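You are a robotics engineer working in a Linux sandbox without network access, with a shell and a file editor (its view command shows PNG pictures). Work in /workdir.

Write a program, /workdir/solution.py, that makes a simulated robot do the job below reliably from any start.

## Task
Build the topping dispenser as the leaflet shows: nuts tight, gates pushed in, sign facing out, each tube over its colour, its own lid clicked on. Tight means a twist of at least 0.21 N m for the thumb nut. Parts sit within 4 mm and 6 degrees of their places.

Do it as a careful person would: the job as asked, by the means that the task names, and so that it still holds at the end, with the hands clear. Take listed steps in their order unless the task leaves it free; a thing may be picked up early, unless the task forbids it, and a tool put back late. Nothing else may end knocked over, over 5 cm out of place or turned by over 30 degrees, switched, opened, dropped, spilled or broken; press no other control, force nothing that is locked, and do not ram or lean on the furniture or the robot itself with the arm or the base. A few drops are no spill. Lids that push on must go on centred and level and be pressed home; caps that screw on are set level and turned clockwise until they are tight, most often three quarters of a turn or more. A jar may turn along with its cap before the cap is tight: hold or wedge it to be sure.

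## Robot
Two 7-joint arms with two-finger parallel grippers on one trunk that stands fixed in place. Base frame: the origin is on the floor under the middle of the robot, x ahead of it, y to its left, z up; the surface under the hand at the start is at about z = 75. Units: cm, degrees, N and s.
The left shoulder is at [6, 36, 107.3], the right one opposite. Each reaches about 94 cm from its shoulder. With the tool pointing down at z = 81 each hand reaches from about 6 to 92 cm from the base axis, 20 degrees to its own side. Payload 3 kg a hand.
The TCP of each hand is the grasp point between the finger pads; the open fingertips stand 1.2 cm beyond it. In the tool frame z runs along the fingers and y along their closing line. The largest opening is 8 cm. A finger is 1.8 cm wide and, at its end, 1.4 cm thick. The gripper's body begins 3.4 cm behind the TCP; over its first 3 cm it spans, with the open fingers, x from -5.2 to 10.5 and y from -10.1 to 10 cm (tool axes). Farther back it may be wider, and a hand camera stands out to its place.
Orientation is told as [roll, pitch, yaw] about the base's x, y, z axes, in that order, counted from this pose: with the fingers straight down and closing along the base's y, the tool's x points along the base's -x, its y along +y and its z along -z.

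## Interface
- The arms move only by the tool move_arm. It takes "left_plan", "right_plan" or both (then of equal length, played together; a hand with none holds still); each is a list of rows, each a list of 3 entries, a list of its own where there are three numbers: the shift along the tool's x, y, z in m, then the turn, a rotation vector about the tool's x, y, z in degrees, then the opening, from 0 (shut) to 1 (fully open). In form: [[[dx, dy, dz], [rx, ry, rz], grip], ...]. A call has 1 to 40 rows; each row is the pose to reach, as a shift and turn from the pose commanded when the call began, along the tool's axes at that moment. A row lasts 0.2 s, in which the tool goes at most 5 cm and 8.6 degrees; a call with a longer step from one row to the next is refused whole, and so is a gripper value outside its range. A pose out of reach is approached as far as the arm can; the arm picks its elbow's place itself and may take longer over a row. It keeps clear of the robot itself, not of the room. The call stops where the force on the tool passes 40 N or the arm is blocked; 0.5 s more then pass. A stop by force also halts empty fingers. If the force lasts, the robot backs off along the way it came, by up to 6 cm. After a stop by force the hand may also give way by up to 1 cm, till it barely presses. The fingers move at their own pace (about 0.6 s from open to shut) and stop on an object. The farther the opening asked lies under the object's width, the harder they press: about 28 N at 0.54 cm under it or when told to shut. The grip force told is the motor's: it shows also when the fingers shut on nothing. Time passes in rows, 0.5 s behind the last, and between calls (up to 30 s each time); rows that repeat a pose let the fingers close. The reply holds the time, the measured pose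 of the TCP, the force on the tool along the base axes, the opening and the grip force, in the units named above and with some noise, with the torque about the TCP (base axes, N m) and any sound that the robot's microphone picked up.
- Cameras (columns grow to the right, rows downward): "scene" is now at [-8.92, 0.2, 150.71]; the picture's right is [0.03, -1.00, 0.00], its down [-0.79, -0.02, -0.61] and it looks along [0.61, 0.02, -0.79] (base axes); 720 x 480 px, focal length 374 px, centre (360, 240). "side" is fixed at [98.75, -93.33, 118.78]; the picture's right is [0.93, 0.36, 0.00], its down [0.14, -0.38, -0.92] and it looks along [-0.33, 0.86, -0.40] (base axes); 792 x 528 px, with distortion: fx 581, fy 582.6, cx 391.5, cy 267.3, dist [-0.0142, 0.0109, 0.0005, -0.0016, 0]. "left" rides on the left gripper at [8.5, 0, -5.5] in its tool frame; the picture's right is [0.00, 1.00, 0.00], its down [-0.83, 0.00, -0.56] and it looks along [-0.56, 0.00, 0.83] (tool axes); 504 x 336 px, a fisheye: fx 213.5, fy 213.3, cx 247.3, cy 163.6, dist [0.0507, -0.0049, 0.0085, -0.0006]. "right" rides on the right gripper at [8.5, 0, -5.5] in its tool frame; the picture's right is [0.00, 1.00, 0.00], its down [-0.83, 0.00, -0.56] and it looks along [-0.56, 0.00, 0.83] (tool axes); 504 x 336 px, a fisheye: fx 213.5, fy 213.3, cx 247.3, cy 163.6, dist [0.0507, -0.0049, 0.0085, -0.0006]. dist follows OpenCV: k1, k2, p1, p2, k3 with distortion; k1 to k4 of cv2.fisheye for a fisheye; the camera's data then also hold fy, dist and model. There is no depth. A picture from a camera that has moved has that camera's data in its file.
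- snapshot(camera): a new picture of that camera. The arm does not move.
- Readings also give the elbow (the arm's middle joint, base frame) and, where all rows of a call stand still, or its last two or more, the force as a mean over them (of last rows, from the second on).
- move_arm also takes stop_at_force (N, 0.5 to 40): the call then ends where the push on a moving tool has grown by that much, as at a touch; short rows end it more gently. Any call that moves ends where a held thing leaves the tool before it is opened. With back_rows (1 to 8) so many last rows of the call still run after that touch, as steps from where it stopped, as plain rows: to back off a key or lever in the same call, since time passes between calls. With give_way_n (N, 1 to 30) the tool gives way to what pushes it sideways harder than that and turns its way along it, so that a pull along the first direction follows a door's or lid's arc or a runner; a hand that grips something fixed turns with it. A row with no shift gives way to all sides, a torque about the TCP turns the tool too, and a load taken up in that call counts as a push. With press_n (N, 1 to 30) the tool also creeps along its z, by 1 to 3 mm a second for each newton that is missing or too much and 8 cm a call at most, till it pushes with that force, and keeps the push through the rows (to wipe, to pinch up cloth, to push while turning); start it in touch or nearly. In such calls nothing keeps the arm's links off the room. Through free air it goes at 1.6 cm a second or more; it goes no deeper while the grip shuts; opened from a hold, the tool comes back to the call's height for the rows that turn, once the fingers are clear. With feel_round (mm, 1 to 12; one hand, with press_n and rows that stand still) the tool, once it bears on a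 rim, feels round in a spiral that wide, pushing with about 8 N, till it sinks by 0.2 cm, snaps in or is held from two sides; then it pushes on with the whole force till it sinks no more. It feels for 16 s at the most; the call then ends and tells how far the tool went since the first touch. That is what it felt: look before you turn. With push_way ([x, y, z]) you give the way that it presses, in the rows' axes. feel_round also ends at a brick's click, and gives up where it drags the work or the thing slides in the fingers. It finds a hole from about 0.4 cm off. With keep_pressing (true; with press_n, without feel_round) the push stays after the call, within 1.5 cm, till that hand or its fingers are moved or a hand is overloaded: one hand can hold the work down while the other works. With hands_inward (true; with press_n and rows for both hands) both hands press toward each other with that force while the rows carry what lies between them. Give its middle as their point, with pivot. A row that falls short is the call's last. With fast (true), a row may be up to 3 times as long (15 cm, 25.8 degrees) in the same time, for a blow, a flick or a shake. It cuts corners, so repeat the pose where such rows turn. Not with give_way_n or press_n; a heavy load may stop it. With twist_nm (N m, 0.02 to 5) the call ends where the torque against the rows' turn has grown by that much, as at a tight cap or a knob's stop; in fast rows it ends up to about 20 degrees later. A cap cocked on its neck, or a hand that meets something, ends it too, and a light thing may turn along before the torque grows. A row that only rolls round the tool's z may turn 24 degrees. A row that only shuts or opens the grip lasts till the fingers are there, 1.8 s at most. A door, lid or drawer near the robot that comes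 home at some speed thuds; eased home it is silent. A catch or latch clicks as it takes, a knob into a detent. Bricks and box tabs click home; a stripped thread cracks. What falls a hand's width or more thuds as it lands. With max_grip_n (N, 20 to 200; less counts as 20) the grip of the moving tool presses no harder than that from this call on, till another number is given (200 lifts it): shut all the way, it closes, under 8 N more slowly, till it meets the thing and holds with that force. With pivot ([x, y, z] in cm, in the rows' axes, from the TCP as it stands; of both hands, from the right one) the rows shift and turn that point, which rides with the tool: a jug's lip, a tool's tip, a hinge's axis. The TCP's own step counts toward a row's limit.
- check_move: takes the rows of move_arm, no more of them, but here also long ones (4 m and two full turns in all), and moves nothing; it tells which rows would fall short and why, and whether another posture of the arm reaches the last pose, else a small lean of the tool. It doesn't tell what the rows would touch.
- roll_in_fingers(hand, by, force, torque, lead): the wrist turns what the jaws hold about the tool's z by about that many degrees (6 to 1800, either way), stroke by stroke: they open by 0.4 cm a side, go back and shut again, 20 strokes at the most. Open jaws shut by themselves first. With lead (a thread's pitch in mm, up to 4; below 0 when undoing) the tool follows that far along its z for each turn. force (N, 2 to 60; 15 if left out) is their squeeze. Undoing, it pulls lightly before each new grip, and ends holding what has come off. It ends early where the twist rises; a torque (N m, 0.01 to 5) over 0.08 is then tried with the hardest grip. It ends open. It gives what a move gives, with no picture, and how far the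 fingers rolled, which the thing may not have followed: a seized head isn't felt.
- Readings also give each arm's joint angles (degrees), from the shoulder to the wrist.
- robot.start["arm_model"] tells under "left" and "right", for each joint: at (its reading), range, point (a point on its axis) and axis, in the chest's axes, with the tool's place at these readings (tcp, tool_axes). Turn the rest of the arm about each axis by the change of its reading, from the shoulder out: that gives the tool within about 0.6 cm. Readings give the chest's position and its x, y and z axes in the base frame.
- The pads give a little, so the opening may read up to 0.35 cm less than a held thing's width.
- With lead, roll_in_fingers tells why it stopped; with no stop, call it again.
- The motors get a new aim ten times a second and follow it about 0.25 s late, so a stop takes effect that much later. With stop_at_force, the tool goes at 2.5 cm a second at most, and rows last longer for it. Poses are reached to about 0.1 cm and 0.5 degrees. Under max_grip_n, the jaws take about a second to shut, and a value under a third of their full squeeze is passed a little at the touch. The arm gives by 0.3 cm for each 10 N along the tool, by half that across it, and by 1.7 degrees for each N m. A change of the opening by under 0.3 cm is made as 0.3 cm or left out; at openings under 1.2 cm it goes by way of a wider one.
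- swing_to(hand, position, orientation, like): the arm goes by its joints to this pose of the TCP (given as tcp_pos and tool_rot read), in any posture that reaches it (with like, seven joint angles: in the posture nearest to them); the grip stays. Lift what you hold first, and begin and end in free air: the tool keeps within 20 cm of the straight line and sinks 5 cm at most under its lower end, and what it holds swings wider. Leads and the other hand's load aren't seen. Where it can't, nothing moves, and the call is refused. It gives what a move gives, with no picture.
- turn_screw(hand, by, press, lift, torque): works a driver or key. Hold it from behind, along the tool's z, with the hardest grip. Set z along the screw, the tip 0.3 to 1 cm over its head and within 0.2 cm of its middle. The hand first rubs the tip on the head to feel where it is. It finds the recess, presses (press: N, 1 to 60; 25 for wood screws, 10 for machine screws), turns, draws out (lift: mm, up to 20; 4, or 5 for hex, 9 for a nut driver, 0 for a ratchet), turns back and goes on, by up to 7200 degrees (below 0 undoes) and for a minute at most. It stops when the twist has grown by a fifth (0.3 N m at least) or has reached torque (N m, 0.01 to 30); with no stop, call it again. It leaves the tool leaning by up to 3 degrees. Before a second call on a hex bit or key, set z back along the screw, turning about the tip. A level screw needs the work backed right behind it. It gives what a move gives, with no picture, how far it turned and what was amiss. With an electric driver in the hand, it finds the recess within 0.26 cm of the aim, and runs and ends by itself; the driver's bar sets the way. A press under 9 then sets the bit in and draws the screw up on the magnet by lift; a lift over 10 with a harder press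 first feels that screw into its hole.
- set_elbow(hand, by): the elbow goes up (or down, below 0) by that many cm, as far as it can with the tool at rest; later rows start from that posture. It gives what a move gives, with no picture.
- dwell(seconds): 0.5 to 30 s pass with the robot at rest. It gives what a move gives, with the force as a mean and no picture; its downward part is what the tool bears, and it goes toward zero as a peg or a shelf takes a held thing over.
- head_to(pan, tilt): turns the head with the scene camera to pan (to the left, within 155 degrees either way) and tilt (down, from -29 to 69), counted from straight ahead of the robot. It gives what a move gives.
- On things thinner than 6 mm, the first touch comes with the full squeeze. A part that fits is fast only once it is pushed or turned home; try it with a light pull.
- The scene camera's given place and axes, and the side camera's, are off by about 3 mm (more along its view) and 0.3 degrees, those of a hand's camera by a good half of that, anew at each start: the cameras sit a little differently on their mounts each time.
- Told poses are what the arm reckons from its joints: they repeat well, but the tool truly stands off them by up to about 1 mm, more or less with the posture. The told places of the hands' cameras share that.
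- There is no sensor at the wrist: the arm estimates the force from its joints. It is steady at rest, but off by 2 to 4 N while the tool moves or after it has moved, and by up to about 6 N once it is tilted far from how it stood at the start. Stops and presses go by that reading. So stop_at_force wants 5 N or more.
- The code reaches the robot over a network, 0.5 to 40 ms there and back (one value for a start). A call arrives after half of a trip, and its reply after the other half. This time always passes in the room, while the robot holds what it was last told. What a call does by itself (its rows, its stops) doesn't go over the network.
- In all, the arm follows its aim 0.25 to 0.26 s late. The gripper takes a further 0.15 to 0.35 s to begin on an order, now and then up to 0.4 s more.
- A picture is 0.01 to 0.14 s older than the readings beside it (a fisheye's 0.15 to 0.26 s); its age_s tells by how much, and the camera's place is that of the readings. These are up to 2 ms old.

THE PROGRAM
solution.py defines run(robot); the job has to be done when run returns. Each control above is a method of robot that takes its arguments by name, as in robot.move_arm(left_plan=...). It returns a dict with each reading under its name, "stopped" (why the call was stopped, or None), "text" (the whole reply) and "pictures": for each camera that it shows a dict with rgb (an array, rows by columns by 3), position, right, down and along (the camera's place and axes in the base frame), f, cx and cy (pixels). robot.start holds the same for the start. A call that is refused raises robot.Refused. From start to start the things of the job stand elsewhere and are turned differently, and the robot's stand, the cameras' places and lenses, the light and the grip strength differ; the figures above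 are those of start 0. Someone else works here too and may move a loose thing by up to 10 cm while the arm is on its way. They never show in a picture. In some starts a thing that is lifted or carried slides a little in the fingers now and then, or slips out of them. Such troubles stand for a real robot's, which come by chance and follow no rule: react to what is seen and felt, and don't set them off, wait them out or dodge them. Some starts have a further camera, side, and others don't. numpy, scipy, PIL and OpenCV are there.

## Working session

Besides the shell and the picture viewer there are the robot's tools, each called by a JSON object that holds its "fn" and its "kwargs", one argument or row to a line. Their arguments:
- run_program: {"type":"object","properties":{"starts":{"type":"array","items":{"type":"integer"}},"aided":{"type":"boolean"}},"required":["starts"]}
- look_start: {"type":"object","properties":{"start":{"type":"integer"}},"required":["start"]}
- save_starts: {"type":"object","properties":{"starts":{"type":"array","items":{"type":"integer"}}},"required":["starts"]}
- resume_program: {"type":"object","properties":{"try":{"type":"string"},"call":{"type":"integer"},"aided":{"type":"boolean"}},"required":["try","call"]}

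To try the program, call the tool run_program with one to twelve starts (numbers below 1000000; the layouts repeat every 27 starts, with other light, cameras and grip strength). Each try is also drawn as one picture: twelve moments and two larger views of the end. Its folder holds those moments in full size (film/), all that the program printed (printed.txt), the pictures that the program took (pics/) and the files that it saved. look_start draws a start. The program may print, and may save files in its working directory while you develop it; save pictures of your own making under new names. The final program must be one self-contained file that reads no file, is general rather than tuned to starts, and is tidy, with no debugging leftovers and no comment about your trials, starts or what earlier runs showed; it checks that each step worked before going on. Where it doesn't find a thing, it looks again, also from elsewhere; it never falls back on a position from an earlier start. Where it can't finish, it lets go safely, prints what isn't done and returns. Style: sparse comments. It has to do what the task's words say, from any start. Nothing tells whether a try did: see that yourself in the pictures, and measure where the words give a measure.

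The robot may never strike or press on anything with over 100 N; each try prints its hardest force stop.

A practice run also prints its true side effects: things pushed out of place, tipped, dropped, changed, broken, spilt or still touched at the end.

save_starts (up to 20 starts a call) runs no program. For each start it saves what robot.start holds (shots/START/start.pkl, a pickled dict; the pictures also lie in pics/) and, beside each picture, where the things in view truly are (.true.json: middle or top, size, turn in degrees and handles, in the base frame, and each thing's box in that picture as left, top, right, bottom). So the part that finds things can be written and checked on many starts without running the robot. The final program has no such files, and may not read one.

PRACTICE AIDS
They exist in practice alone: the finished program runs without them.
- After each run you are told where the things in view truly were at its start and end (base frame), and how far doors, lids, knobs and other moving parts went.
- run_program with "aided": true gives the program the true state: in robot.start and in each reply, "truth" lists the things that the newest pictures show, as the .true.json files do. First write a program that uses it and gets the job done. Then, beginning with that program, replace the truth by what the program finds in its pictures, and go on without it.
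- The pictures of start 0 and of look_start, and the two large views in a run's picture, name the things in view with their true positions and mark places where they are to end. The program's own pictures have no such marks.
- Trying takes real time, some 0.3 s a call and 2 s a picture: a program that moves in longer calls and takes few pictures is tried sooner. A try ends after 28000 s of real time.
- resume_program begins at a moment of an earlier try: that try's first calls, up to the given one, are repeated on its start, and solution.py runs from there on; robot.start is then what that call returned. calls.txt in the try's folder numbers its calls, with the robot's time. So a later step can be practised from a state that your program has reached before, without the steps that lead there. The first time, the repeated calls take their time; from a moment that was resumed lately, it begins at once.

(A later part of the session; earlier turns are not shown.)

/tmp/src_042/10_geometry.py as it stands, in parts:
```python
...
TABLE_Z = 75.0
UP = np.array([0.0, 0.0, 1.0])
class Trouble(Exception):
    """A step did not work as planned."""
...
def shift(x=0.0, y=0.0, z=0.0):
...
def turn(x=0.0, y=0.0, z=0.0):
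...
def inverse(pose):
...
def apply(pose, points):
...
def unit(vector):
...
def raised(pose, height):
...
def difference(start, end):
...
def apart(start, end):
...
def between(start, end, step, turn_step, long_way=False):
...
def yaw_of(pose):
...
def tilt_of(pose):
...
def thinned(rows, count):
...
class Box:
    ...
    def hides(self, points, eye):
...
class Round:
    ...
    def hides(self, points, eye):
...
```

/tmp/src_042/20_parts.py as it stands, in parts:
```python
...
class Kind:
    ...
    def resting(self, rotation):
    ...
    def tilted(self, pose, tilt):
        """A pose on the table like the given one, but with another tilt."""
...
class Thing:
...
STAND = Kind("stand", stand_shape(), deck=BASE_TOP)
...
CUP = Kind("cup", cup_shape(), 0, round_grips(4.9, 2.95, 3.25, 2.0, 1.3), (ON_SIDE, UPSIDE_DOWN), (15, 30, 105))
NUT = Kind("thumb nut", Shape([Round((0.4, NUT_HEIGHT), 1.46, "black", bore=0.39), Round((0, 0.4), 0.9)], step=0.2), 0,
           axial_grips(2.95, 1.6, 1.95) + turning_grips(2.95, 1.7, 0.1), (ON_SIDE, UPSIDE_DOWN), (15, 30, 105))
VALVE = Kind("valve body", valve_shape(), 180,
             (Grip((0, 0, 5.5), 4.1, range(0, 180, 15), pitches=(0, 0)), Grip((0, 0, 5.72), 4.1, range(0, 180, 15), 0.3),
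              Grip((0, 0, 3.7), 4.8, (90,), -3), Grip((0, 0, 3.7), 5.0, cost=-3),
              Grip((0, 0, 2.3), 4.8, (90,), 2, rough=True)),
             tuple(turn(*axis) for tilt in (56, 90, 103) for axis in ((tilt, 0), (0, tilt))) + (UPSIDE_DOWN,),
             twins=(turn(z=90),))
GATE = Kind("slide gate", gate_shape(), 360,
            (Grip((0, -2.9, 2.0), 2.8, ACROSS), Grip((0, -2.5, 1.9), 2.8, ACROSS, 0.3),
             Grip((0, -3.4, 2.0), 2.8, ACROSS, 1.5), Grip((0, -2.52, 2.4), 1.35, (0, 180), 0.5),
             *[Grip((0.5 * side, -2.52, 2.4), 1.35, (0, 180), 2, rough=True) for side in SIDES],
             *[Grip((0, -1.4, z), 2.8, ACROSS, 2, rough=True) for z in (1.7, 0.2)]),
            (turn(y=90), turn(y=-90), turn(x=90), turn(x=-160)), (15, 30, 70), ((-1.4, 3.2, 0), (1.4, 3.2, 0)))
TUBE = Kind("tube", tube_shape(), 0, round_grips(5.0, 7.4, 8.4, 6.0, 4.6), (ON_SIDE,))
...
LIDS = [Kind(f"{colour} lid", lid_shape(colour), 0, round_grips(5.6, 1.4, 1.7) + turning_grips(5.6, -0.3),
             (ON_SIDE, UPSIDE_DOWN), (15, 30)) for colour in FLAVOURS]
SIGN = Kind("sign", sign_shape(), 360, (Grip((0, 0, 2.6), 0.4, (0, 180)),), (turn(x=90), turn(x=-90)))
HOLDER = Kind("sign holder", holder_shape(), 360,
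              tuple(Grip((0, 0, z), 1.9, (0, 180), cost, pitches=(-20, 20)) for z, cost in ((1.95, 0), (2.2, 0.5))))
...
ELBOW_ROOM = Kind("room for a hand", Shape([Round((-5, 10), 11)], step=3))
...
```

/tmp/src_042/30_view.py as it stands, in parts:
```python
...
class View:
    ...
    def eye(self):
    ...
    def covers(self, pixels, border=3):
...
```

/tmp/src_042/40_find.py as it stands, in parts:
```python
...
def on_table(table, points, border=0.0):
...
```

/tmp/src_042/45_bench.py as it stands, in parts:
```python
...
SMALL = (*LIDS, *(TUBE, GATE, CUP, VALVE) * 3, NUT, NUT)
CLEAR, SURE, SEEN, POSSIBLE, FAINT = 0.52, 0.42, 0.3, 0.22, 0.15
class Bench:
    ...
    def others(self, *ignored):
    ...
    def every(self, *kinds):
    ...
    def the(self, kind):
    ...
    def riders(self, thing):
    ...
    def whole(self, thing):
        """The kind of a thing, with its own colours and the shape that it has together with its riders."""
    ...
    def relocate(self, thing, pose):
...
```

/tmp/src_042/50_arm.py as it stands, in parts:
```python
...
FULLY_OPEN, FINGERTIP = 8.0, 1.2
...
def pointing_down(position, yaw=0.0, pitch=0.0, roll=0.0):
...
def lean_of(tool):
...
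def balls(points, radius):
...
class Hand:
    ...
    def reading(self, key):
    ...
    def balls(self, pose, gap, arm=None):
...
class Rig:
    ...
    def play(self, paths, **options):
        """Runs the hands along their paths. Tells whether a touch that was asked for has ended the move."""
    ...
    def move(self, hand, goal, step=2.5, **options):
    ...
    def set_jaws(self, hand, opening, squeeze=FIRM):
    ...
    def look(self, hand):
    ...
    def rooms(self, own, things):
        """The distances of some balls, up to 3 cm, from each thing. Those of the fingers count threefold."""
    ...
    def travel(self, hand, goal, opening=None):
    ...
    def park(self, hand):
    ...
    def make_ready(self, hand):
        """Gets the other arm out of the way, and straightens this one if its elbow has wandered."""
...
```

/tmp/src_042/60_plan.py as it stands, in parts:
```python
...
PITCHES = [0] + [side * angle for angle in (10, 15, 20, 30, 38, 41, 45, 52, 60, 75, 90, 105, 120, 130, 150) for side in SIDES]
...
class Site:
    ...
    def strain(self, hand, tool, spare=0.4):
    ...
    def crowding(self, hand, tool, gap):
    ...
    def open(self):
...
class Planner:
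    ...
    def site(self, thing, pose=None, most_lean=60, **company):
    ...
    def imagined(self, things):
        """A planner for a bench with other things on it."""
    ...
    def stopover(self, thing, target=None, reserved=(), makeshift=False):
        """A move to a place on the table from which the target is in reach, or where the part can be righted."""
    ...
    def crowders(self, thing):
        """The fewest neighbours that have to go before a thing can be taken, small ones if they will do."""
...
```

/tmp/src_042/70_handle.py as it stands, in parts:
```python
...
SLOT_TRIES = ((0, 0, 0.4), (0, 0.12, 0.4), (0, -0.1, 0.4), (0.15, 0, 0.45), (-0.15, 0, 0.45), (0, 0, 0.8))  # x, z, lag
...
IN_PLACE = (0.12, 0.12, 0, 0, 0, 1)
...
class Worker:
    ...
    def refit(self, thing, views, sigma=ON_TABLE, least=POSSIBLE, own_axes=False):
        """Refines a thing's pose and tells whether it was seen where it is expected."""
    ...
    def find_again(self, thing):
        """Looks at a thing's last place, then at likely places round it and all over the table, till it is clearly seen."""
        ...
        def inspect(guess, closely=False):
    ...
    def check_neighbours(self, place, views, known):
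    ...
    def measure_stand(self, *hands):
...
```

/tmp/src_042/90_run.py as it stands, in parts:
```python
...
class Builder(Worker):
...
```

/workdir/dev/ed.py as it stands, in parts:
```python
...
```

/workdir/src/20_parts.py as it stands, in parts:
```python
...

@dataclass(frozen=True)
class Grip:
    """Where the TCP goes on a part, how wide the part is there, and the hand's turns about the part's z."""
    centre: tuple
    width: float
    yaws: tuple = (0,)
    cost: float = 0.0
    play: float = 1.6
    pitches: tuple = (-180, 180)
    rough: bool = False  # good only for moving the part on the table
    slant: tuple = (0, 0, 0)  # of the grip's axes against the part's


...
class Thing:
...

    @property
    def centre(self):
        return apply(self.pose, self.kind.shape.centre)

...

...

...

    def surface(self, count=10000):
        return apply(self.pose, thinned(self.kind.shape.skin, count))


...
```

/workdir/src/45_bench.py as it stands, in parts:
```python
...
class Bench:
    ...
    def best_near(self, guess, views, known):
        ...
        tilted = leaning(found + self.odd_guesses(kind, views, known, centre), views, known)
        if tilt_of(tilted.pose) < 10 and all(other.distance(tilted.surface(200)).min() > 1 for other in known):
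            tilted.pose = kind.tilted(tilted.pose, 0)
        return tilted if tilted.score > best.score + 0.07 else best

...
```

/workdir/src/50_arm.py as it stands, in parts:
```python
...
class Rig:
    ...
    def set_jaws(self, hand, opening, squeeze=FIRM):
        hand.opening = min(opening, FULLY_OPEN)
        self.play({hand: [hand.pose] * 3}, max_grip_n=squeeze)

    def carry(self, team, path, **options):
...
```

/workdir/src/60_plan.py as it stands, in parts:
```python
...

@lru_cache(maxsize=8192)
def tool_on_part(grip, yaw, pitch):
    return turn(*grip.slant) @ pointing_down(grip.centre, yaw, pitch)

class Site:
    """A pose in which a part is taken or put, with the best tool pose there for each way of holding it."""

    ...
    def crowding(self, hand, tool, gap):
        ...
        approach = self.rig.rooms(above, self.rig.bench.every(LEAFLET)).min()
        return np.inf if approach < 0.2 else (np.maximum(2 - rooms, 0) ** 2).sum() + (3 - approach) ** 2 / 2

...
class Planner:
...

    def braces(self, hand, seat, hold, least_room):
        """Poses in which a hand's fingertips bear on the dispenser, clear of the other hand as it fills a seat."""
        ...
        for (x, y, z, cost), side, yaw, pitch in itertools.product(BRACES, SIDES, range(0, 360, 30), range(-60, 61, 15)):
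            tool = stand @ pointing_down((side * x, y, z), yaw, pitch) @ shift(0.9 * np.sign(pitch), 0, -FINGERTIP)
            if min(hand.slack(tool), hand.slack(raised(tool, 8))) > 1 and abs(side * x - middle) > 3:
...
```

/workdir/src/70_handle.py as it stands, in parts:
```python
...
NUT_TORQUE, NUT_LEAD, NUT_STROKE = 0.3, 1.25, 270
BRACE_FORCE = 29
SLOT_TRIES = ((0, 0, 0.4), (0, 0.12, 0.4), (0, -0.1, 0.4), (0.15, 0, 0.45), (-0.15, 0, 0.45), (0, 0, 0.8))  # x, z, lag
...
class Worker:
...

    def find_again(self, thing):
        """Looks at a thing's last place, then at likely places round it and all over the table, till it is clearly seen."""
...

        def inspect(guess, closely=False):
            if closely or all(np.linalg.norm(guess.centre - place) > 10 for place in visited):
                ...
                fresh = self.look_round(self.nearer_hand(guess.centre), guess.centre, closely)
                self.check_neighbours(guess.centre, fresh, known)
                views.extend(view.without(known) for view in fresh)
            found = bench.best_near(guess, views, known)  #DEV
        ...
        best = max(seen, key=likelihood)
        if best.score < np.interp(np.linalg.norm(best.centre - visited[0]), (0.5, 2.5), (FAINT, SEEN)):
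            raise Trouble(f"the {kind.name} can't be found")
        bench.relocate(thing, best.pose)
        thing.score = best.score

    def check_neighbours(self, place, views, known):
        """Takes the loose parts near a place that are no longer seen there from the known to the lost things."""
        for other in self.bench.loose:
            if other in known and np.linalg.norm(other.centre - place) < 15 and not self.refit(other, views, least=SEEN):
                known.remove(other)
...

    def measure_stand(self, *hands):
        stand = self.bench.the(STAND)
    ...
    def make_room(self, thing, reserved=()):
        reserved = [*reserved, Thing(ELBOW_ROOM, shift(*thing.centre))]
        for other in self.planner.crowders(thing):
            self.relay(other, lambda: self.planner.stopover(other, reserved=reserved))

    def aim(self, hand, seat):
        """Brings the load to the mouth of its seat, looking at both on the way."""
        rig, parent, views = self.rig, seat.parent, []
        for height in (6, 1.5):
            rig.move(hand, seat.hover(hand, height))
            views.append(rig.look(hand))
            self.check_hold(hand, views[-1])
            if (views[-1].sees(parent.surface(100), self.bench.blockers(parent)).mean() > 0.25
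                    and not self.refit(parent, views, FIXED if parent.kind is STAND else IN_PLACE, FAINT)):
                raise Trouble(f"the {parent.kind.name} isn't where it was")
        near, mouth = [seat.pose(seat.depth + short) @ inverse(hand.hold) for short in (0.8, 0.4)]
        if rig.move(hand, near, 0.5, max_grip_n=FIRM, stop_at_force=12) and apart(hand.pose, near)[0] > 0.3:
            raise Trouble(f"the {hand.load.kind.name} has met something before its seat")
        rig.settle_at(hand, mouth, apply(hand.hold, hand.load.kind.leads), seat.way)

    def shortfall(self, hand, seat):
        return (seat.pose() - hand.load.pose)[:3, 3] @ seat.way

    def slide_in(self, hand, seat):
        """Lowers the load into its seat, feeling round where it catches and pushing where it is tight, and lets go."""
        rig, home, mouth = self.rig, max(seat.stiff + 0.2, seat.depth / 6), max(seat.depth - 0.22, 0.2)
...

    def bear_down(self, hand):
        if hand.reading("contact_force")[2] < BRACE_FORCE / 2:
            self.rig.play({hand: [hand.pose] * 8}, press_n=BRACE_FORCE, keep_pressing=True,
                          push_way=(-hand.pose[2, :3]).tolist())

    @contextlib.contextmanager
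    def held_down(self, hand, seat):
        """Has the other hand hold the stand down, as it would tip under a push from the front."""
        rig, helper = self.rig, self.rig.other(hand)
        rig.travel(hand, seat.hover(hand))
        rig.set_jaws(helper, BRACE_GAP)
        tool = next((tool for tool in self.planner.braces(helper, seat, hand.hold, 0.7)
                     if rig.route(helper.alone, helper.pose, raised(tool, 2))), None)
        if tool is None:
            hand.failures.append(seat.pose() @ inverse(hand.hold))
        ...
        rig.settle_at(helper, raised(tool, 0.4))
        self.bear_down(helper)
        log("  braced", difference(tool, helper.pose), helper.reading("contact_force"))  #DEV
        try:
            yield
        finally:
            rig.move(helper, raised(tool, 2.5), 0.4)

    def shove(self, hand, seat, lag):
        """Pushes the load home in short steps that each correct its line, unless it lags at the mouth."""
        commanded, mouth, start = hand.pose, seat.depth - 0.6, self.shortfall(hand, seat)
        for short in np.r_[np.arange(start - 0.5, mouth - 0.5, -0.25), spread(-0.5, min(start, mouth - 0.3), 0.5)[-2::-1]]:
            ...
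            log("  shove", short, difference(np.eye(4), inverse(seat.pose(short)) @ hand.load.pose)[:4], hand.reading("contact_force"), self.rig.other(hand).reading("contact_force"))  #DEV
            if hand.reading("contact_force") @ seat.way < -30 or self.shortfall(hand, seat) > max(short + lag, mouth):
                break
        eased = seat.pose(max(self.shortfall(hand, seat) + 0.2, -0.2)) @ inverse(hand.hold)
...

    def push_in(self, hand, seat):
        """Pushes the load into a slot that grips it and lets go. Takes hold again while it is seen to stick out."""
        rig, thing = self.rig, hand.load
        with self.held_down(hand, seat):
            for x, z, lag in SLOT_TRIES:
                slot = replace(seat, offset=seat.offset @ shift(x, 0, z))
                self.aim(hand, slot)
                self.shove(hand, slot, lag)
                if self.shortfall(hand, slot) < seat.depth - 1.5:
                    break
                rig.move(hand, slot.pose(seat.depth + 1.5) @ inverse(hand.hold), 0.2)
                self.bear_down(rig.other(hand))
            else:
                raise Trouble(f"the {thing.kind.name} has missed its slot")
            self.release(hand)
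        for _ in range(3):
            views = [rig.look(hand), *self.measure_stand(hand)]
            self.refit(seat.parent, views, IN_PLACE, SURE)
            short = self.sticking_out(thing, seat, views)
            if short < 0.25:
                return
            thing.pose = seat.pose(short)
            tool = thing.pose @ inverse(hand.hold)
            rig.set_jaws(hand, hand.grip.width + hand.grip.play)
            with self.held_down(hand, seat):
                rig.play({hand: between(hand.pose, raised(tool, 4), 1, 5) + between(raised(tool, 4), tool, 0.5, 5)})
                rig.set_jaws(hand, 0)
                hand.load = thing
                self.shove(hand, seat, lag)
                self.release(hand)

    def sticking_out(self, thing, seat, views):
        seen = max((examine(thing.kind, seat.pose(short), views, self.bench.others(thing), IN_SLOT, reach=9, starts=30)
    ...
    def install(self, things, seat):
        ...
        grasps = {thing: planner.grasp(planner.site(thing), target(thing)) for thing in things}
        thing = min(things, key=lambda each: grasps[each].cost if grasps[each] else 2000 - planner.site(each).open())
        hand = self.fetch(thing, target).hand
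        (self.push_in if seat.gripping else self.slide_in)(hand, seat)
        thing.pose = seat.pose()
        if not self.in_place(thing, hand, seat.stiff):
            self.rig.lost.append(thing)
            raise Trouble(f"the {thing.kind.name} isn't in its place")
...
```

```bash
cd /workdir && cat > /tmp/e.py <<'E'
exec(open('dev/ed.py').read())
ed('45','''        if tilt_of(tilted.pose) < 10 and all(other.distance(tilted.surface(200)).min() > 1 for other in known):
            tilted.pose = kind.tilted(tilted.pose, 0)
''','''        level, skin = kind.tilted(tilted.pose, 0), tilted.surface(200)
        if np.abs(Thing(kind, level).surface(200) - skin).max() < 0.45:
            tilted.pose = level
''')
ed('20','''    def surface(self, count=10000):
''','''    def covers(self, other):
        back = inverse(self.pose)
        return self.kind.shape.hides(apply(back, other.surface(80)), apply(back, other.centre + 50 * UP)).mean() > 0.25

    def surface(self, count=10000):
''')
ed('50','''        self.play({hand: [hand.pose] * 3}, max_grip_n=squeeze)
''','''        if all(self.play({hand: [hand.pose] * 3}, max_grip_n=squeeze) for _ in range(3)):
            raise Trouble("the fingers are blocked")
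''')
ed('60','''np.inf if approach < 0.2 else''','''np.inf if approach < -0.2 else''',
'''    @property
    def way(self):
''','''    def has_hold_of(self, thing):
        short = (self.pose() - thing.pose)[:3, 3] @ self.way
        distance, angle = apart(self.pose(short), thing.pose)
        return self.gripping and -1 < short < self.depth and distance < 0.8 and angle < 15

    @property
    def way(self):
''')
cut('70','    def find_again(self, thing):','        def inspect(','''    def find_again(self, thing, astray=()):
        """Looks at a thing's last place, then at likely places round it and all over the table, till it is clearly seen.

        Neighbours that it may have knocked astray are looked for too.
        """
        bench, views, visited, unseen = self.bench, [], [], []
        kind, known = bench.whole(thing), bench.others(thing, *bench.riders(thing), *self.rig.lost, *astray)

''')
ed('70','''                self.check_neighbours(guess.centre, fresh, known)
''','''                for other in [] if astray else self.unseen_round(guess.centre, fresh, known):
                    known.remove(other)
                    unseen.append(other)
''','''        if best.score < np.interp(np.linalg.norm(best.centre - visited[0]), (0.5, 2.5), (FAINT, SEEN)):
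''','''        if best.score < (SURE if astray else np.interp(np.linalg.norm(best.centre - visited[0]), (0.5, 2.5), (FAINT, SEEN))):
''','''        thing.score = best.score

''','''        thing.score = best.score
        for other in [other for other in unseen if not best.covers(other)]:
            with contextlib.suppress(Trouble):
                self.find_again(other, unseen[unseen.index(other):])

''')
cut('70','    def check_neighbours(','    def measure_stand(','''    def unseen_round(self, place, views, known):
        return [other for other in self.bench.loose if other in known and np.linalg.norm(other.centre - place) < 15
                and not self.refit(other, views, least=SEEN)]

''')
cut('70','    def bear_down(','    @contextlib','''    def bear_down(self, hand):
        for force in BRACE_FORCES:
            if not self.bears_down(hand):
                self.rig.play({hand: [hand.pose] * 8}, press_n=force, keep_pressing=True, push_way=(-hand.pose[2, :3]).tolist())
        if not self.bears_down(hand):
            raise Trouble("the other hand doesn't bear on the stand")

    def bears_down(self, hand):
        return hand.reading("contact_force")[2] > 12

''')
ed('70','BRACE_FORCE = 29','BRACE_FORCES = (29, 26, 23, 20)',
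'''        """Has the other hand hold the stand down, as it would tip under a push from the front."""
        rig, helper = self.rig, self.rig.other(hand)
''','''        """Has the other hand hold the stand down, as it would tip under a push from the front.

        At the end the load is either let go in its slot or drawn clear of it.
        """
        rig, helper = self.rig, self.rig.other(hand)
        rig.park(helper)
''','''        self.bear_down(helper)
        log("  braced", difference(tool, helper.pose), helper.reading("contact_force"))  #DEV
        try:
            yield
        finally:
''','''        try:
            self.bear_down(helper)
            log("  braced", difference(tool, helper.pose), helper.reading("contact_force"))  #DEV
            yield
        finally:
            if hand.load and self.shortfall(hand, seat) < seat.depth - 1.5:
                self.release(hand)
            elif hand.load and self.shortfall(hand, seat) < seat.depth + 1:
                rig.move(hand, seat.pose(seat.depth + 1.5) @ inverse(hand.hold), 0.2)
''','''        commanded, mouth, start = hand.pose''','''        self.bear_down(self.rig.other(hand))
        commanded, mouth, start = hand.pose''',
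'''            if hand.reading("contact_force") @ seat.way < -30 or self.shortfall(hand, seat) > max(short + lag, mouth):
''','''            if (hand.reading("contact_force") @ seat.way < -30 or self.shortfall(hand, seat) > max(short + lag, mouth)
                    or not self.bears_down(self.rig.other(hand))):
''')
cut('70','    def push_in(','    def sticking_out(','''    def push_in(self, hand, seat):
        """Pushes the load into a slot that grips it, trying at several places of the mouth, and lets go."""
        with self.held_down(hand, seat):
            for x, z, lag in SLOT_TRIES:
                slot = replace(seat, offset=seat.offset @ shift(x, 0, z))
                self.aim(hand, slot)
                self.shove(hand, slot, lag)
                if self.shortfall(hand, slot) < seat.depth - 1.5:
                    return
                self.rig.move(hand, slot.pose(seat.depth + 1.5) @ inverse(hand.hold), 0.2)
            raise Trouble(f"the {hand.load.kind.name} has missed its slot")

    def push_home(self, thing, grasp, seat):
        """Takes hold of a part again and pushes on while it is seen to stick out of its slot."""
        rig, hand = self.rig, grasp.hand
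        for _ in range(3):
            views = [rig.look(hand), *self.measure_stand(hand)]
            self.refit(seat.parent, views, IN_PLACE, SURE)
            short = self.sticking_out(thing, seat, views)
            if short < 0.25:
                return
            thing.pose, hand.hold, hand.grip = seat.pose(short), grasp.hold, grasp.grip
            tool = thing.pose @ inverse(hand.hold)
            rig.set_jaws(hand, hand.grip.width + hand.grip.play)
            with self.held_down(hand, seat):
                rig.move(hand, raised(tool, 4), 1)
                self.reach_down(hand, thing, tool, 0.5, 8)
                rig.set_jaws(hand, 0)
                hand.load = thing
                self.shove(hand, seat, 0.8)

''')
ed('70','''        thing = min(things, key=lambda each: grasps[each].cost if grasps[each] else 2000 - planner.site(each).open())
        hand = self.fetch(thing, target).hand
        (self.push_in if seat.gripping else self.slide_in)(hand, seat)
        thing.pose = seat.pose()
        if not self.in_place(thing, hand, seat.stiff):
''','''        thing = min(list(filter(seat.has_hold_of, things)) or things,
                    key=lambda each: grasps[each].cost if grasps[each] else 2000 - planner.site(each).open())
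        if seat.has_hold_of(thing):
            grasp = grasps[thing] or planner.grasp(planner.site(thing), planner.site(thing, seat.pose()))
        else:
            grasp = self.fetch(thing, target)
            (self.push_in if seat.gripping else self.slide_in)(grasp.hand, seat)
        if seat.gripping:
            self.push_home(thing, grasp, seat)
        thing.pose = seat.pose()
        if not self.in_place(thing, grasp.hand, seat.stiff):
''')
E
python /tmp/e.py && python build.py
cat > dev/mc.py <<'E'
# how often a part that has rolled against something can't be taken
exec(open('/workdir/dev/lib.py').read())
rng=np.random.default_rng(int(sys.argv[1])); T0=time.time()
RUNS=[r[5:] for r in glob.glob('runs/0[34][29]_start1*') if os.path.exists(r+'/state_21.pkl')]
STEPS={CUP:4,NUT:7,VALVE:10,GATE:13,TUBE:16,LIDS[1]:19}
def case(rng):
    while True:
        run=RUNS[rng.integers(len(RUNS))]; kind=list(STEPS)[rng.integers(6)]
        B=builder(run+'/state_%02d'%STEPS[kind]); b=B.bench
        t=[t for t in b.every(kind) if not t.parent]; t=t[rng.integers(len(t))]
        way=(b.the(STAND).centre-t.centre)*(1,1,0); p=t.centre+unit(way)*min(rng.uniform(3,25),np.linalg.norm(way))
        rests=[np.eye(4),*kind.tipped]; rest=kind.resting(rests[rng.integers(len(rests))])
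        pose=shift(p[0],p[1],TABLE_Z)@turn(z=rng.uniform(0,360))@rest; d=turn(z=rng.normal(0,70))[:3,:3]@unit(way)
        th=[b.wall,*b.others(t)]; hit=lambda q:next((o for o in th if o.distance(apply(q,thinned(kind.shape.skin,150))).min()<0.02),None)
        if hit(pose): continue
        o=None
        for _ in range(int(rng.uniform(3,26)*5)):
            q=shift(*d*.2)@pose
            if (o:=hit(q)): break
            pose=q
        if not on_table(b.table,pose[:3,3],0): continue
        t.pose=pose; return run,B,t,o
if __name__=='__main__':
  n=0
  while time.time()-T0<float(sys.argv[2]):
    seed=int(sys.argv[1])*1000+n; run,B,t,o=case(np.random.default_rng(seed)); n+=1; pl=B.planner
    ig=B.bench.loose+[B.bench.the(HOLDER),B.bench.the(SIGN)]
    if not pl.site(t,ignored=ig).open() and not pl.site(t,ignored=ig,makeshift=True).open():
        print(seed,run,t.kind.name,P(t.pose),o and o.kind.name,np.round(apply(inverse(B.bench.the(STAND).pose),t.centre),1),flush=True)
  print(n,'cases')
E
sed -i 's/for r in glob.glob(\(.*\)) if os/for r in sorted(glob.glob(\1)) if os/' dev/mc.py; python dev/mc.py 1 200 > /tmp/mc1 & python dev/mc.py 2 200; wait; cat /tmp/mc1
```

```text
2993 lines
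2013 039_start133 thumb nut (64.15 16.75 75.00|-21.6 t0.0) stand [17.2 -2.3  0.9]
2020 039_start133 pink lid (34.60 -27.58 76.37|-99.9 t180.0) easel [-29.7  22.9   0.7]
2033 042_start136 pink lid (44.33 -1.80 77.79|59.3 t90.0) easel [-15.5  13.1   2.8]
2038 042_start145 slide gate (72.39 10.99 76.74|7.0 t160.0) stand [ 5.6 -8.4  0.6]
2047 042_start142 slide gate (60.07 -55.95 76.74|-165.8 t160.0) None [-63.    7.4   0.6]
2057 042_start136 pink lid (46.83 -2.49 77.79|167.2 t90.0) easel [-14.5  11.3   2.8]
2064 039_start132 valve body (100.62 30.48 78.34|173.1 t103.0) None [ 31.  -36.1   2.7]
2104 042_start138 slide gate (62.86 31.91 75.00|-6.2 t0.0) rack [21.1  3.8  1.3]
2119 039_start129 pink lid (53.61 -3.88 77.79|106.7 t90.0) stand [-12.1   7.4   2.8]
2122 039_start125 slide gate (42.98 -15.19 76.39|43.9 t90.0) stand [-7.   8.3  1.4]
2158 042_start136 pink lid (41.85 -3.97 75.00|-138.5 t0.0) easel [-18.2  15.4   0.7]
2186 042_start136 valve body (85.67 4.77 77.50|55.6 t90.0) None [  3.5 -25.9   2.5]
2204 042_start135 tube (45.50 29.28 77.45|-158.1 t90.0) rack [45.5  5.8  2.5]
2208 039_start125 thumb nut (43.95 -18.28 75.00|-120.8 t0.0) stand [-9.7  7.6  0.9]
2224 039_start125 tube (79.06 -32.58 77.45|46.1 t90.0) leaflet [-42.1 -19.7   2.5]
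2243 039_start132 slide gate (95.21 29.57 76.39|68.6 t90.0) None [ 28.5 -31.    1.4]
2281 039_start122 thumb nut (59.48 23.59 76.43|14.4 t90.0) stand [17.1  3.7  1.4]
2283 042_start134 thumb nut (59.19 14.77 76.77|166.5 t180.0) stand [17.3  5.   0.9]
2295 042_start134 valve body (95.10 22.62 75.87|101.3 t56.0) None [ 27.1 -32.7   2.4]
2300 039_start133 pink lid (37.34 -27.56 75.00|-97.3 t0.0) easel [-29.4  20.2   0.7]
2309 039_start123 tube (88.78 14.97 77.45|117.9 t90.0) None [ 25.  -28.8   2.5]
2313 039_start123 valve body (96.96 11.76 77.50|-53.3 t90.0) None [ 18.3 -31.8   2.5]
2350 042_start136 pink lid (48.26 -3.82 76.37|-109.2 t180.0) easel [-16.    9.4   0.7]
2367 039_start123 valve body (88.05 4.80 75.87|33.3 t56.0) None [ 10.4 -27.3   2.4]
2394 039_start129 slide gate (96.60 38.42 76.39|-26.9 t90.0) None [ 29.6 -36.    1.4]
2399 042_start136 pink lid (50.32 -3.76 77.79|-40.3 t90.0) stand [-15.9   7.7   2.8]
2400 042_start136 slide gate (66.96 28.33 76.39|-12.6 t90.0) rack [20.4  3.5  1.4]
2416 042_start136 thumb nut (70.22 24.54 76.43|-76.2 t90.0) stand [17.5 -1.6  1.4]
2430 042_start134 thumb nut (64.24 15.45 76.43|43.1 t90.0) stand [17.6 -0.6  1.4]
2434 039_start131 thumb nut (42.00 0.17 76.43|-77.1 t90.0) None [-6.5  7.3  1.4]
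2440 042_start138 slide gate (64.66 29.73 76.39|-82.0 t90.0) stand [18.   1.3  1.4]
2444 039_start132 thumb nut (64.93 21.10 75.00|-141.6 t0.0) stand [17.3 -0.7  0.9]
2472 042_start136 pink lid (47.79 -3.89 76.37|63.9 t180.0) easel [-16.2   9.8   0.7]
2486 042_start136 pink lid (35.43 -2.46 77.79|-86.8 t90.0) easel [-19.1  22.6   2.8]
2503 039_start132 thumb nut (63.89 21.12 76.77|55.3 t180.0) stand [17.2  0.3  0.9]
2512 042_start145 thumb nut (60.09 24.04 76.43|-116.2 t90.0) stand [16.1  6.9  1.4]
2537 039_start133 thumb nut (62.83 21.05 75.00|144.1 t0.0) rack [21.4 -0.6  0.9]
2559 039_start122 thumb nut (65.68 22.63 75.00|-21.9 t0.0) stand [17.3 -2.3  0.9]
2573 039_start125 thumb nut (44.96 -17.43 76.43|-78.2 t90.0) stand [-9.2  7.1  1.4]
2585 042_start140 slide gate (63.21 22.58 75.00|14.0 t0.0) rack [20.4  1.6  1.3]
2591 039_start133 pink lid (37.26 -27.64 75.00|35.5 t0.0) easel [-29.5  20.2   0.7]
2638 042_start134 slide gate (67.27 15.89 76.74|51.8 t160.0) stand [19.  -2.5  0.6]
2658 039_start128 tube (45.38 35.34 77.45|-165.5 t90.0) rack [32.8 19.5  2.5]
2660 042_start134 tube (45.68 -0.89 77.45|3.7 t90.0) None [-3.4 17.6  2.5]
2690 042_start135 tube (50.06 14.99 77.45|93.0 t90.0) rack [24.9  0.4  2.5]
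2708 042_start141 pink lid (36.39 -10.59 76.37|-3.0 t180.0) easel [-21.9  23.3   0.7]
2709 039_start126 thumb nut (66.97 21.51 76.77|39.5 t180.0) stand [17.3 -3.4  0.9]
2724 042_start136 pink lid (48.42 -3.80 76.37|51.9 t180.0) easel [-15.9   9.3   0.7]
725 cases
1004 042_start140 cup (21.94 -15.45 75.00|137.0 t0.0) None [-21.7  38.7   1.6]
1059 042_start136 valve body (95.92 3.80 75.85|113.0 t56.0) None [  8.4 -31.7   2.4]
1072 042_start141 slide gate (66.85 22.20 78.18|157.3 t90.0) stand [17.3 -0.6  3.2]
1088 039_start123 slide gate (53.35 10.99 75.00|115.7 t0.0) stand [13.6  9.5  1.3]
1096 039_start128 thumb nut (66.81 22.89 75.00|9.3 t0.0) stand [17.3 -3.9  0.9]
1097 039_start123 valve body (93.18 7.99 77.40|29.2 t90.0) None [ 17.7 -32.7   2.4]
1106 039_start129 tube (50.11 59.60 77.45|141.9 t90.0) wall [54.8  8.8  2.5]
1119 042_start145 thumb nut (49.61 6.32 76.77|-168.8 t180.0) None [-3.4 13.2  0.9]
1137 039_start132 tube (44.11 4.37 77.45|15.4 t90.0) leaflet [-4.8 17.9  2.5]
1145 042_start135 pink lid (51.62 -4.79 75.00|105.9 t0.0) stand [6.5 8.8 0.7]
1161 039_start129 pink lid (50.24 1.88 76.37|-135.1 t180.0) None [-6.5 11.4  0.7]
1182 039_start129 pink lid (47.17 -0.36 76.37|-64.7 t180.0) None [-8.8 14.5  0.7]
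1208 042_start136 valve body (95.40 11.71 75.87|8.9 t56.0) None [ 12.  -31.3   2.4]
1220 039_start133 slide gate (64.07 23.62 76.74|18.3 t160.0) rack [24.4 -1.4  0.6]
1224 042_start141 pink lid (32.16 -10.62 75.00|43.0 t0.0) easel [-22.7  27.4   0.7]
1244 039_start129 pink lid (38.45 -14.98 75.00|89.4 t0.0) easel [-23.4  23.2   0.7]
1266 039_start123 tube (68.77 14.13 77.45|-98.1 t90.0) rack [18.9 -0.9  2.5]
1272 042_start145 thumb nut (48.58 25.55 76.43|123.6 t90.0) rack [15.9 17.   1.4]
1273 042_start143 tube (68.97 18.57 77.45|14.7 t90.0) stand [ 7.8 -8.3  2.5]
1274 039_start133 thumb nut (99.60 48.91 75.00|90.3 t0.0) None [ 52.6 -34.6   0.9]
1277 042_start140 thumb nut (89.05 6.50 76.77|-15.2 t180.0) None [  7.  -25.8   0.9]
1295 042_start142 valve body (85.10 -50.16 77.40|-47.2 t90.0) easel [-68.1 -19.4   2.4]
1311 042_start145 tube (58.77 17.36 77.45|-45.5 t90.0) stand [5.3 8.8 2.5]
1345 042_start136 pink lid (52.91 15.99 77.79|-136.3 t90.0) None [ 4.6 12.   2.8]
1350 039_start129 slide gate (101.08 9.91 75.00|-72.6 t0.0) None [  1.7 -39.5   1.3]
1354 042_start134 thumb nut (61.50 15.34 76.43|-28.5 t90.0) stand [17.2  3.1  1.4]
1387 042_start138 cup (35.47 -10.17 75.00|64.9 t0.0) easel [-24.5  24.9   1.6]
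1390 042_start141 tube (62.46 35.46 77.45|0.8 t90.0) rack [23.8  5.4  2.5]
1449 039_start129 cup (38.90 -14.67 78.15|-14.8 t180.0) easel [-22.9  22.9   1.6]
1457 042_start136 pink lid (50.11 -4.48 77.79|76.9 t90.0) stand [-15.9   6.7   2.8]
1463 039_start126 thumb nut (65.07 21.44 76.77|27.9 t180.0) stand [17.2 -1.5  0.9]
1465 042_start135 pink lid (48.76 -2.54 77.79|36.7 t90.0) None [ 8.8 10.7  2.8]
1479 042_start143 tube (89.44 10.18 77.45|178.7 t90.0) None [  8.3 -27.7   2.5]
1505 042_start136 pink lid (46.92 -3.92 75.00|-91.3 t0.0) easel [-16.5  10.6   0.7]
1529 042_start136 thumb nut (91.70 17.54 76.43|136.8 t90.0) None [ 19.  -25.3   1.4]
1552 039_start123 tube (66.81 37.46 77.45|-16.2 t90.0) None [37.2  0.3  2.5]
1564 039_start126 thumb nut (65.97 21.51 75.00|-114.4 t0.0) stand [17.3 -2.4  0.9]
1568 039_start133 pink lid (22.26 -28.35 75.00|149.7 t0.0) None [-31.7  35.1   0.7]
1575 039_start125 thumb nut (45.01 -20.47 75.00|-54.4 t0.0) stand [-12.2   7.5   0.9]
1599 039_start133 pink lid (33.85 -27.58 75.00|-156.4 t0.0) easel [-29.8  23.6   0.7]
1626 039_start128 slide gate (63.23 31.01 75.00|-15.2 t0.0) rack [25.2  0.2  1.3]
1649 039_start128 tube (45.12 33.48 77.45|-140.4 t90.0) leaflet [29.9 21.4  2.5]
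1662 042_start135 cup (40.76 -17.48 77.45|-28.7 t90.0) easel [-3.9 24.   2.5]
1696 039_start129 cup (37.33 -14.73 78.15|91.8 t180.0) easel [-22.9  24.5   1.6]
1707 042_start136 pink lid (52.19 -7.95 76.37|-44.8 t180.0) stand [-18.6   4.3   0.7]
1711 039_start132 thumb nut (93.42 5.16 75.00|119.7 t0.0) None [  2.7 -29.9   0.9]
1723 039_start122 thumb nut (62.97 22.69 75.00|29.1 t0.0) stand [17.2  0.4  0.9]
749 cases
```

```bash
cd /workdir && cat > /tmp/e.py <<'E'
exec(open('dev/ed.py').read())
ed('60','''@lru_cache(maxsize=8192)
def tool_on_part''','''@dataclass
class Stroke:
    """A level move of the shut fingertips that pushes a part from behind, or drags it by pressing on its top."""
    cost: float
    hand: Hand
    tool: np.ndarray
    way: np.ndarray
    pressing: bool


@lru_cache(maxsize=8192)
def tool_on_part''',
'''class Site:
''','''def tips_at(point, yaw, pitch):
    return pointing_down(point, yaw, pitch) @ shift(0.9 * np.sign(pitch), 0, -FINGERTIP)


class Site:
''',
'''stand @ pointing_down((side * x, y, z), yaw, pitch) @ shift(0.9 * np.sign(pitch), 0, -FINGERTIP)''','''stand @ tips_at((side * x, y, z), yaw, pitch)''',
'''    def braces(self''','''    def ways_out(self, thing):
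        """Straight slides that bring a part to where it can be taken, the shortest first."""
        skin, things, ways = thing.surface(150) + 0.1 * UP, self.site(thing).things, []
        least = np.minimum(self.rig.rooms(balls(skin, 0.01), things), 0) - 0.4
        edges = [yaw_of(other.pose) for other in things if other.kind not in SMALL and other.distance(skin).min() < 2]
        for yaw in [*range(0, 360, 20), *(edge + k * 90 for edge in edges for k in range(4))]:
            for way in np.outer(range(1, 31), turn(z=yaw)[:3, 0]):
                if (self.rig.rooms(balls(skin + way, 0.01), things) < least).any():
                    break
                if (round(np.linalg.norm(way)) % 4 == 0 and on_table(self.bench.table, skin + way, 4)
                        and self.site(thing, shift(*way) @ thing.pose, 45).open()):
                    ways.append(way)
                    break
        return sorted(ways, key=np.linalg.norm)

    def stroke(self, thing):
        """The best stroke that brings a part on toward a place where it can be taken, or None."""
        skin, best = thing.surface(), None
        top = skin[skin[:, 2] > skin[:, 2].max() - 0.1]
        for whole in self.ways_out(thing):
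            ahead, length = unit(whole), np.linalg.norm(whole)
            way, rear = ahead * min(length, 8), ((thing.centre - skin) @ ahead).max()
            sites = [self.site(thing, shift(*share * way) @ thing.pose) for share in (0, 0.5, 1)]
            points = [(np.r_[(thing.centre - (rear + 1.9) * ahead)[:2], skin[:, 2].min() + 0.7], 0)]
            points += [(top[cdist([thing.centre + step * ahead], top).argmin()] + 0.3 * UP, 3 + step) for step in (0, 1.6)]
            for (point, cost), hand, yaw, pitch in itertools.product(points, self.rig.hands, range(0, 360, 15), PITCHES[:17]):
                tool = tips_at(point, yaw, pitch)
                cost += length / 2 + sites[0].strain(hand, tool, 0.05)
                for site in sites:
                    if cost < (best.cost if best else np.inf):
                        moved = site.part.pose @ inverse(thing.pose) @ tool
                        cost += (site.strain(hand, moved, 0.05) + site.crowding(hand, moved, 0)) / 3
                if cost < (best.cost if best else np.inf):
                    best = Stroke(cost, hand, tool, way, point is not points[0][0])
        return best

    def braces(self''')
E
python /tmp/e.py; cat /tmp/mc1 > dev/mc_cases.txt; cat > dev/mc2.py <<'E'
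import sys
__name__='x'; exec(open('/workdir/dev/mc.py').read())
seeds=[int(l.split()[0]) for l in open('dev/mc_cases.txt') if 'start' in l] if len(sys.argv)<3 else list(map(int,sys.argv[2:]))
for seed in seeds[int(sys.argv[1])::2] if len(sys.argv)<3 else seeds:
    run,B,t,o=case(np.random.default_rng(seed)); b=B.bench
    pl=B.planner.imagined([x for x in b.things if x is t or x not in b.loose]); t0=time.time()
    w=pl.ways_out(t); s=pl.stroke(t)
    print(seed,t.kind.name[-5:],int(tilt_of(t.pose)),o and o.kind.name,len(w),s and '%s %.0f lean%.0f len%.0f %s'%(s.hand.name[0],s.cost,lean_of(s.tool),np.linalg.norm(s.way),'drag' if s.pressing else 'push'),'%.0fs'%(time.time()-t0),flush=True)
E
timeout 500 python dev/mc2.py 0 > /tmp/a & timeout 500 python dev/mc2.py 1; wait; cat /tmp/a
```

```text
Traceback (most recent call last):
Traceback (most recent call last):
  File "/workdir/dev/mc2.py", line 2, in <module>
    __name__='x'; exec(open('/workdir/dev/mc.py').read())
                  ~~~~^^^^^^^^^^^^^^^^^^^^^^^^^^^^^^^^^^^
  File "<string>", line 2, in <module>
  File "<string>", line 5, in <module>
  File "/workdir/dev/mc2.py", line 2, in <module>
    __name__='x'; exec(open('/workdir/dev/mc.py').read())
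                  ~~~~^^^^^^^^^^^^^^^^^^^^^^^^^^^^^^^^^^^
  File "/workdir/src/20_parts.py", line 75, in <module>
    @dataclass(eq=False)
     ~~~~~~~~~^^^^^^^^^^
  File "<string>", line 2, in <module>
  File "<string>", line 5, in <module>
  File "/workdir/src/20_parts.py", line 75, in <module>
    @dataclass(eq=False)
     ~~~~~~~~~^^^^^^^^^^
AttributeError: 'NoneType' object has no attribute '__dict__'. Did you mean: '__dir__'?
AttributeError: 'NoneType' object has no attribute '__dict__'. Did you mean: '__dir__'?
```

```bash
cd /workdir && sed -i "s/^__name__='x'; exec(open('\/workdir\/dev\/mc.py').read())/exec(open('\/workdir\/dev\/mc.py').read().split('if __name__')[0])/" dev/mc2.py; timeout 400 python dev/mc2.py 0 > /tmp/a 2>&1 & timeout 400 python dev/mc2.py 1 2>&1 | tail -30; wait; tail -30 /tmp/a
```

```text
1059  body 56 None 9 None 7s
1088  gate 0 stand 7 r 13 lean20 len4 drag 46s
1097  body 90 None 8 None 5s
1119 b nut 179 None 4 l 14 lean20 len8 drag 26s
1145 k lid 0 stand 6 None 131s
1182 k lid 180 None 6 r 13 lean15 len8 drag 40s
1220  gate 160 rack 10 l 6 lean0 len4 drag 12s
1244 k lid 0 easel 16 r 10 lean30 len4 push 101s
1272 b nut 90 rack 6 l 7 lean10 len4 drag 24s
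1274 b nut 0 None 4 None 5s
1004 cup 0 None 6 None 49s
1072  gate 90 stand 10 None 20s
1096 b nut 0 stand 12 l 9 lean15 len4 drag 29s
1106 tube 90 wall 8 l 11 lean10 len8 drag 10s
1137 tube 90 leaflet 7 l 6 lean10 len4 push 45s
1161 k lid 180 None 3 r 17 lean0 len8 drag 26s
1208  body 56 None 9 None 8s
1224 k lid 0 easel 12 r 18 lean38 len4 drag 72s
1266 tube 90 rack 6 l 9 lean20 len4 drag 19s
1273 tube 90 stand 12 l 8 lean15 len4 drag 20s
1277 b nut 180 None 10 l 13 lean30 len4 drag 8s
1311 tube 90 stand 3 r 25 lean15 len8 drag 41s
1350  gate 0 None 7 None 4s
```

```bash
cd /workdir && cat > /tmp/e.py <<'E'
exec(open('dev/ed.py').read())
cut('60','    def stroke(self, thing):','    def braces(self','''    def stroke(self, thing):
        """The best stroke that brings a part on toward a place where it can be taken, or None."""
        skin, strokes = thing.surface(), []
        top = skin[skin[:, 2] > skin[:, 2].max() - 0.1]

        def cost_at(hand, tool, way):
            site, tool = self.site(thing, shift(*way) @ thing.pose), shift(*way) @ tool
            strain = site.strain(hand, tool, 0.05)
            return strain + (strain < np.inf and site.crowding(hand, tool, 0))

        @lru_cache(maxsize=None)
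        def starts(*point):
            tools = itertools.product(self.rig.hands, [tips_at(point, yaw, pitch) for yaw in range(0, 360, 20)
                                                       for pitch in (0, -15, 15, -28, 28, -40, 40, -50, 50)])
            options = [(cost_at(hand, tool, np.zeros(3)), hand, tool) for hand, tool in tools]
            return sorted((option for option in options if option[0] < np.inf), key=lambda option: option[0])[:12]

        for count, whole in enumerate(self.ways_out(thing)):
            ahead, length = unit(whole), np.linalg.norm(whole)
            way, rear = ahead * min(length, 8), ((thing.centre - skin) @ ahead).max()
            points = [(np.r_[(thing.centre - (rear + 1.9) * ahead)[:2], skin[:, 2].min() + 0.5], 0)]
            points += [(top[cdist([thing.centre + step * ahead], top).argmin()] + 0.3 * UP, 3 + step) for step in (0, 1.6)]
            for point, extra in points:
                strokes += [Stroke(extra + length / 2 + cost + sum(cost_at(hand, tool, way * k / 3) for k in (1, 2, 3)) / 3,
                                   hand, tool, way, extra > 0) for cost, hand, tool in starts(*point)]
            strokes = [stroke for stroke in strokes if stroke.cost < np.inf]
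            if strokes and count >= 3:
                break
        return min(strokes, key=lambda stroke: stroke.cost, default=None)

''')
ed('70','''        reserved = [*reserved, Thing(ELBOW_ROOM, shift(*thing.centre))]
        for other in self.planner.crowders(thing):
            self.relay(other, lambda: self.planner.stopover(other, reserved=reserved))
''','''        reserved = [*reserved, Thing(ELBOW_ROOM, shift(*thing.centre))]
        for other in self.planner.crowders(thing):
            self.relay(other, lambda: self.planner.stopover(other, reserved=reserved))

    def nudge(self, thing, stroke):
        """Slides a part with the shut fingertips and sees where it has got to."""
        rig, hand, before = self.rig, stroke.hand, thing.centre
        log(" nudge", thing.kind.name, P(thing.pose), hand.name, P(stroke.tool), stroke.way, stroke.pressing, stroke.cost)  #DEV
        hover = thing.surface()[:, 2].max() + 4 - stroke.tool[2, 3]
        hand.failures.append(stroke.tool)
        rig.make_ready(hand)
        rig.travel(hand, raised(stroke.tool, hover + 4), FULLY_OPEN)
        if self.confirm(thing, hand):
            tool = shift(*thing.centre - before) @ stroke.tool
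            rig.set_jaws(hand, 0)
            self.reach_down(hand, thing, raised(tool, 0.6 * stroke.pressing), 0.5, 8)
            if stroke.pressing:
                rig.move(hand, raised(tool, -0.8), 0.1, stop_at_force=6)
            start = raised(hand.pose, -0.15 * stroke.pressing)
            rig.play({hand: [start] * 2 + between(start, shift(*stroke.way) @ start, 0.4, 5)}, stop_at_force=22)
            rig.move(hand, raised(hand.pose, hover), 0.5, stop_at_force=25)
            self.bench.relocate(thing, shift(*(hand.pose - start)[:2, 3]) @ thing.pose)
            self.find_again(thing)
''')
E
python /tmp/e.py; cat > dev/x_nudge.py <<'E'
# practice only: tries strokes on many parts
def _nsteps(self):
    yield "finding the parts", self.survey
    rng = np.random.default_rng(int(abs(self.robot_seed) * 1000))
    things = sorted(self.bench.loose, key=lambda t: (tilt_of(t.pose) < 20, rng.random()))
    things = [t for t in things if tilt_of(t.pose) > 20 or t.kind not in (TUBE, VALVE)]
    things = list({t.kind.name[-3:]: t for t in things[::-1]}.values())[::-1]
    def one(t, pressing):
        pl = self.planner; ways = pl.ways_out(t); ways = [w for w in ways if np.linalg.norm(w) < 5]
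        if not ways: return
        skin = t.surface(100); th = pl.site(t).things
        ways = [w * 1.5 for w in ways if self.rig.rooms(balls(skin + w * 1.5, .01), th).min() > 1]
        if not ways: return
        w = ways[rng.integers(len(ways))]; pl.ways_out = lambda thing: [w]
        S = globals()['Stroke']; globals()['Stroke'] = lambda c, h, tool, way, p: S(c + 500 * (p != pressing), h, tool, way, p)
        try: s = pl.stroke(t)
        finally: del pl.ways_out; globals()['Stroke'] = S
        if s:
            c = t.centre; tl = tilt_of(t.pose); self.nudge(t, s); d = t.centre - c
            log('RESULT', t.kind.name, 'drag' if s.pressing else 'push', 'lean %.0f' % lean_of(s.tool), 'along %.1f aside %.1f' % (d @ unit(w), np.cross(unit(w), d)[2]), 'tilt %.0f -> %.0f' % (tl, tilt_of(t.pose)))
    for k, t in enumerate(things[:4]):
        yield 'nudge', partial(one, t, bool(rng.random() < 0.65))
def _nbuild(self):
    self.robot_seed = self.rig.robot.start['left_tcp_pos'][1]
    for name, step in _nsteps(self):
        try: step()
        except Exception: log('TROUBLE', traceback.format_exc()[-300:])
Builder.build = _nbuild
E
timeout 100 python dev/mc2.py 0 1088 1119 1244 1137 & timeout 100 python dev/mc2.py 0 1096 1224 1311 1277; wait; python build.py dev/x_nudge.py
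```

```text
1096 b nut 0 stand 12 l 11 lean15 len4 drag 19s
1088  gate 0 stand 7 None 30s
1119 b nut 179 None 4 None 22s
1224 k lid 0 easel 12 r 22 lean50 len4 drag 57s
3100 lines
```

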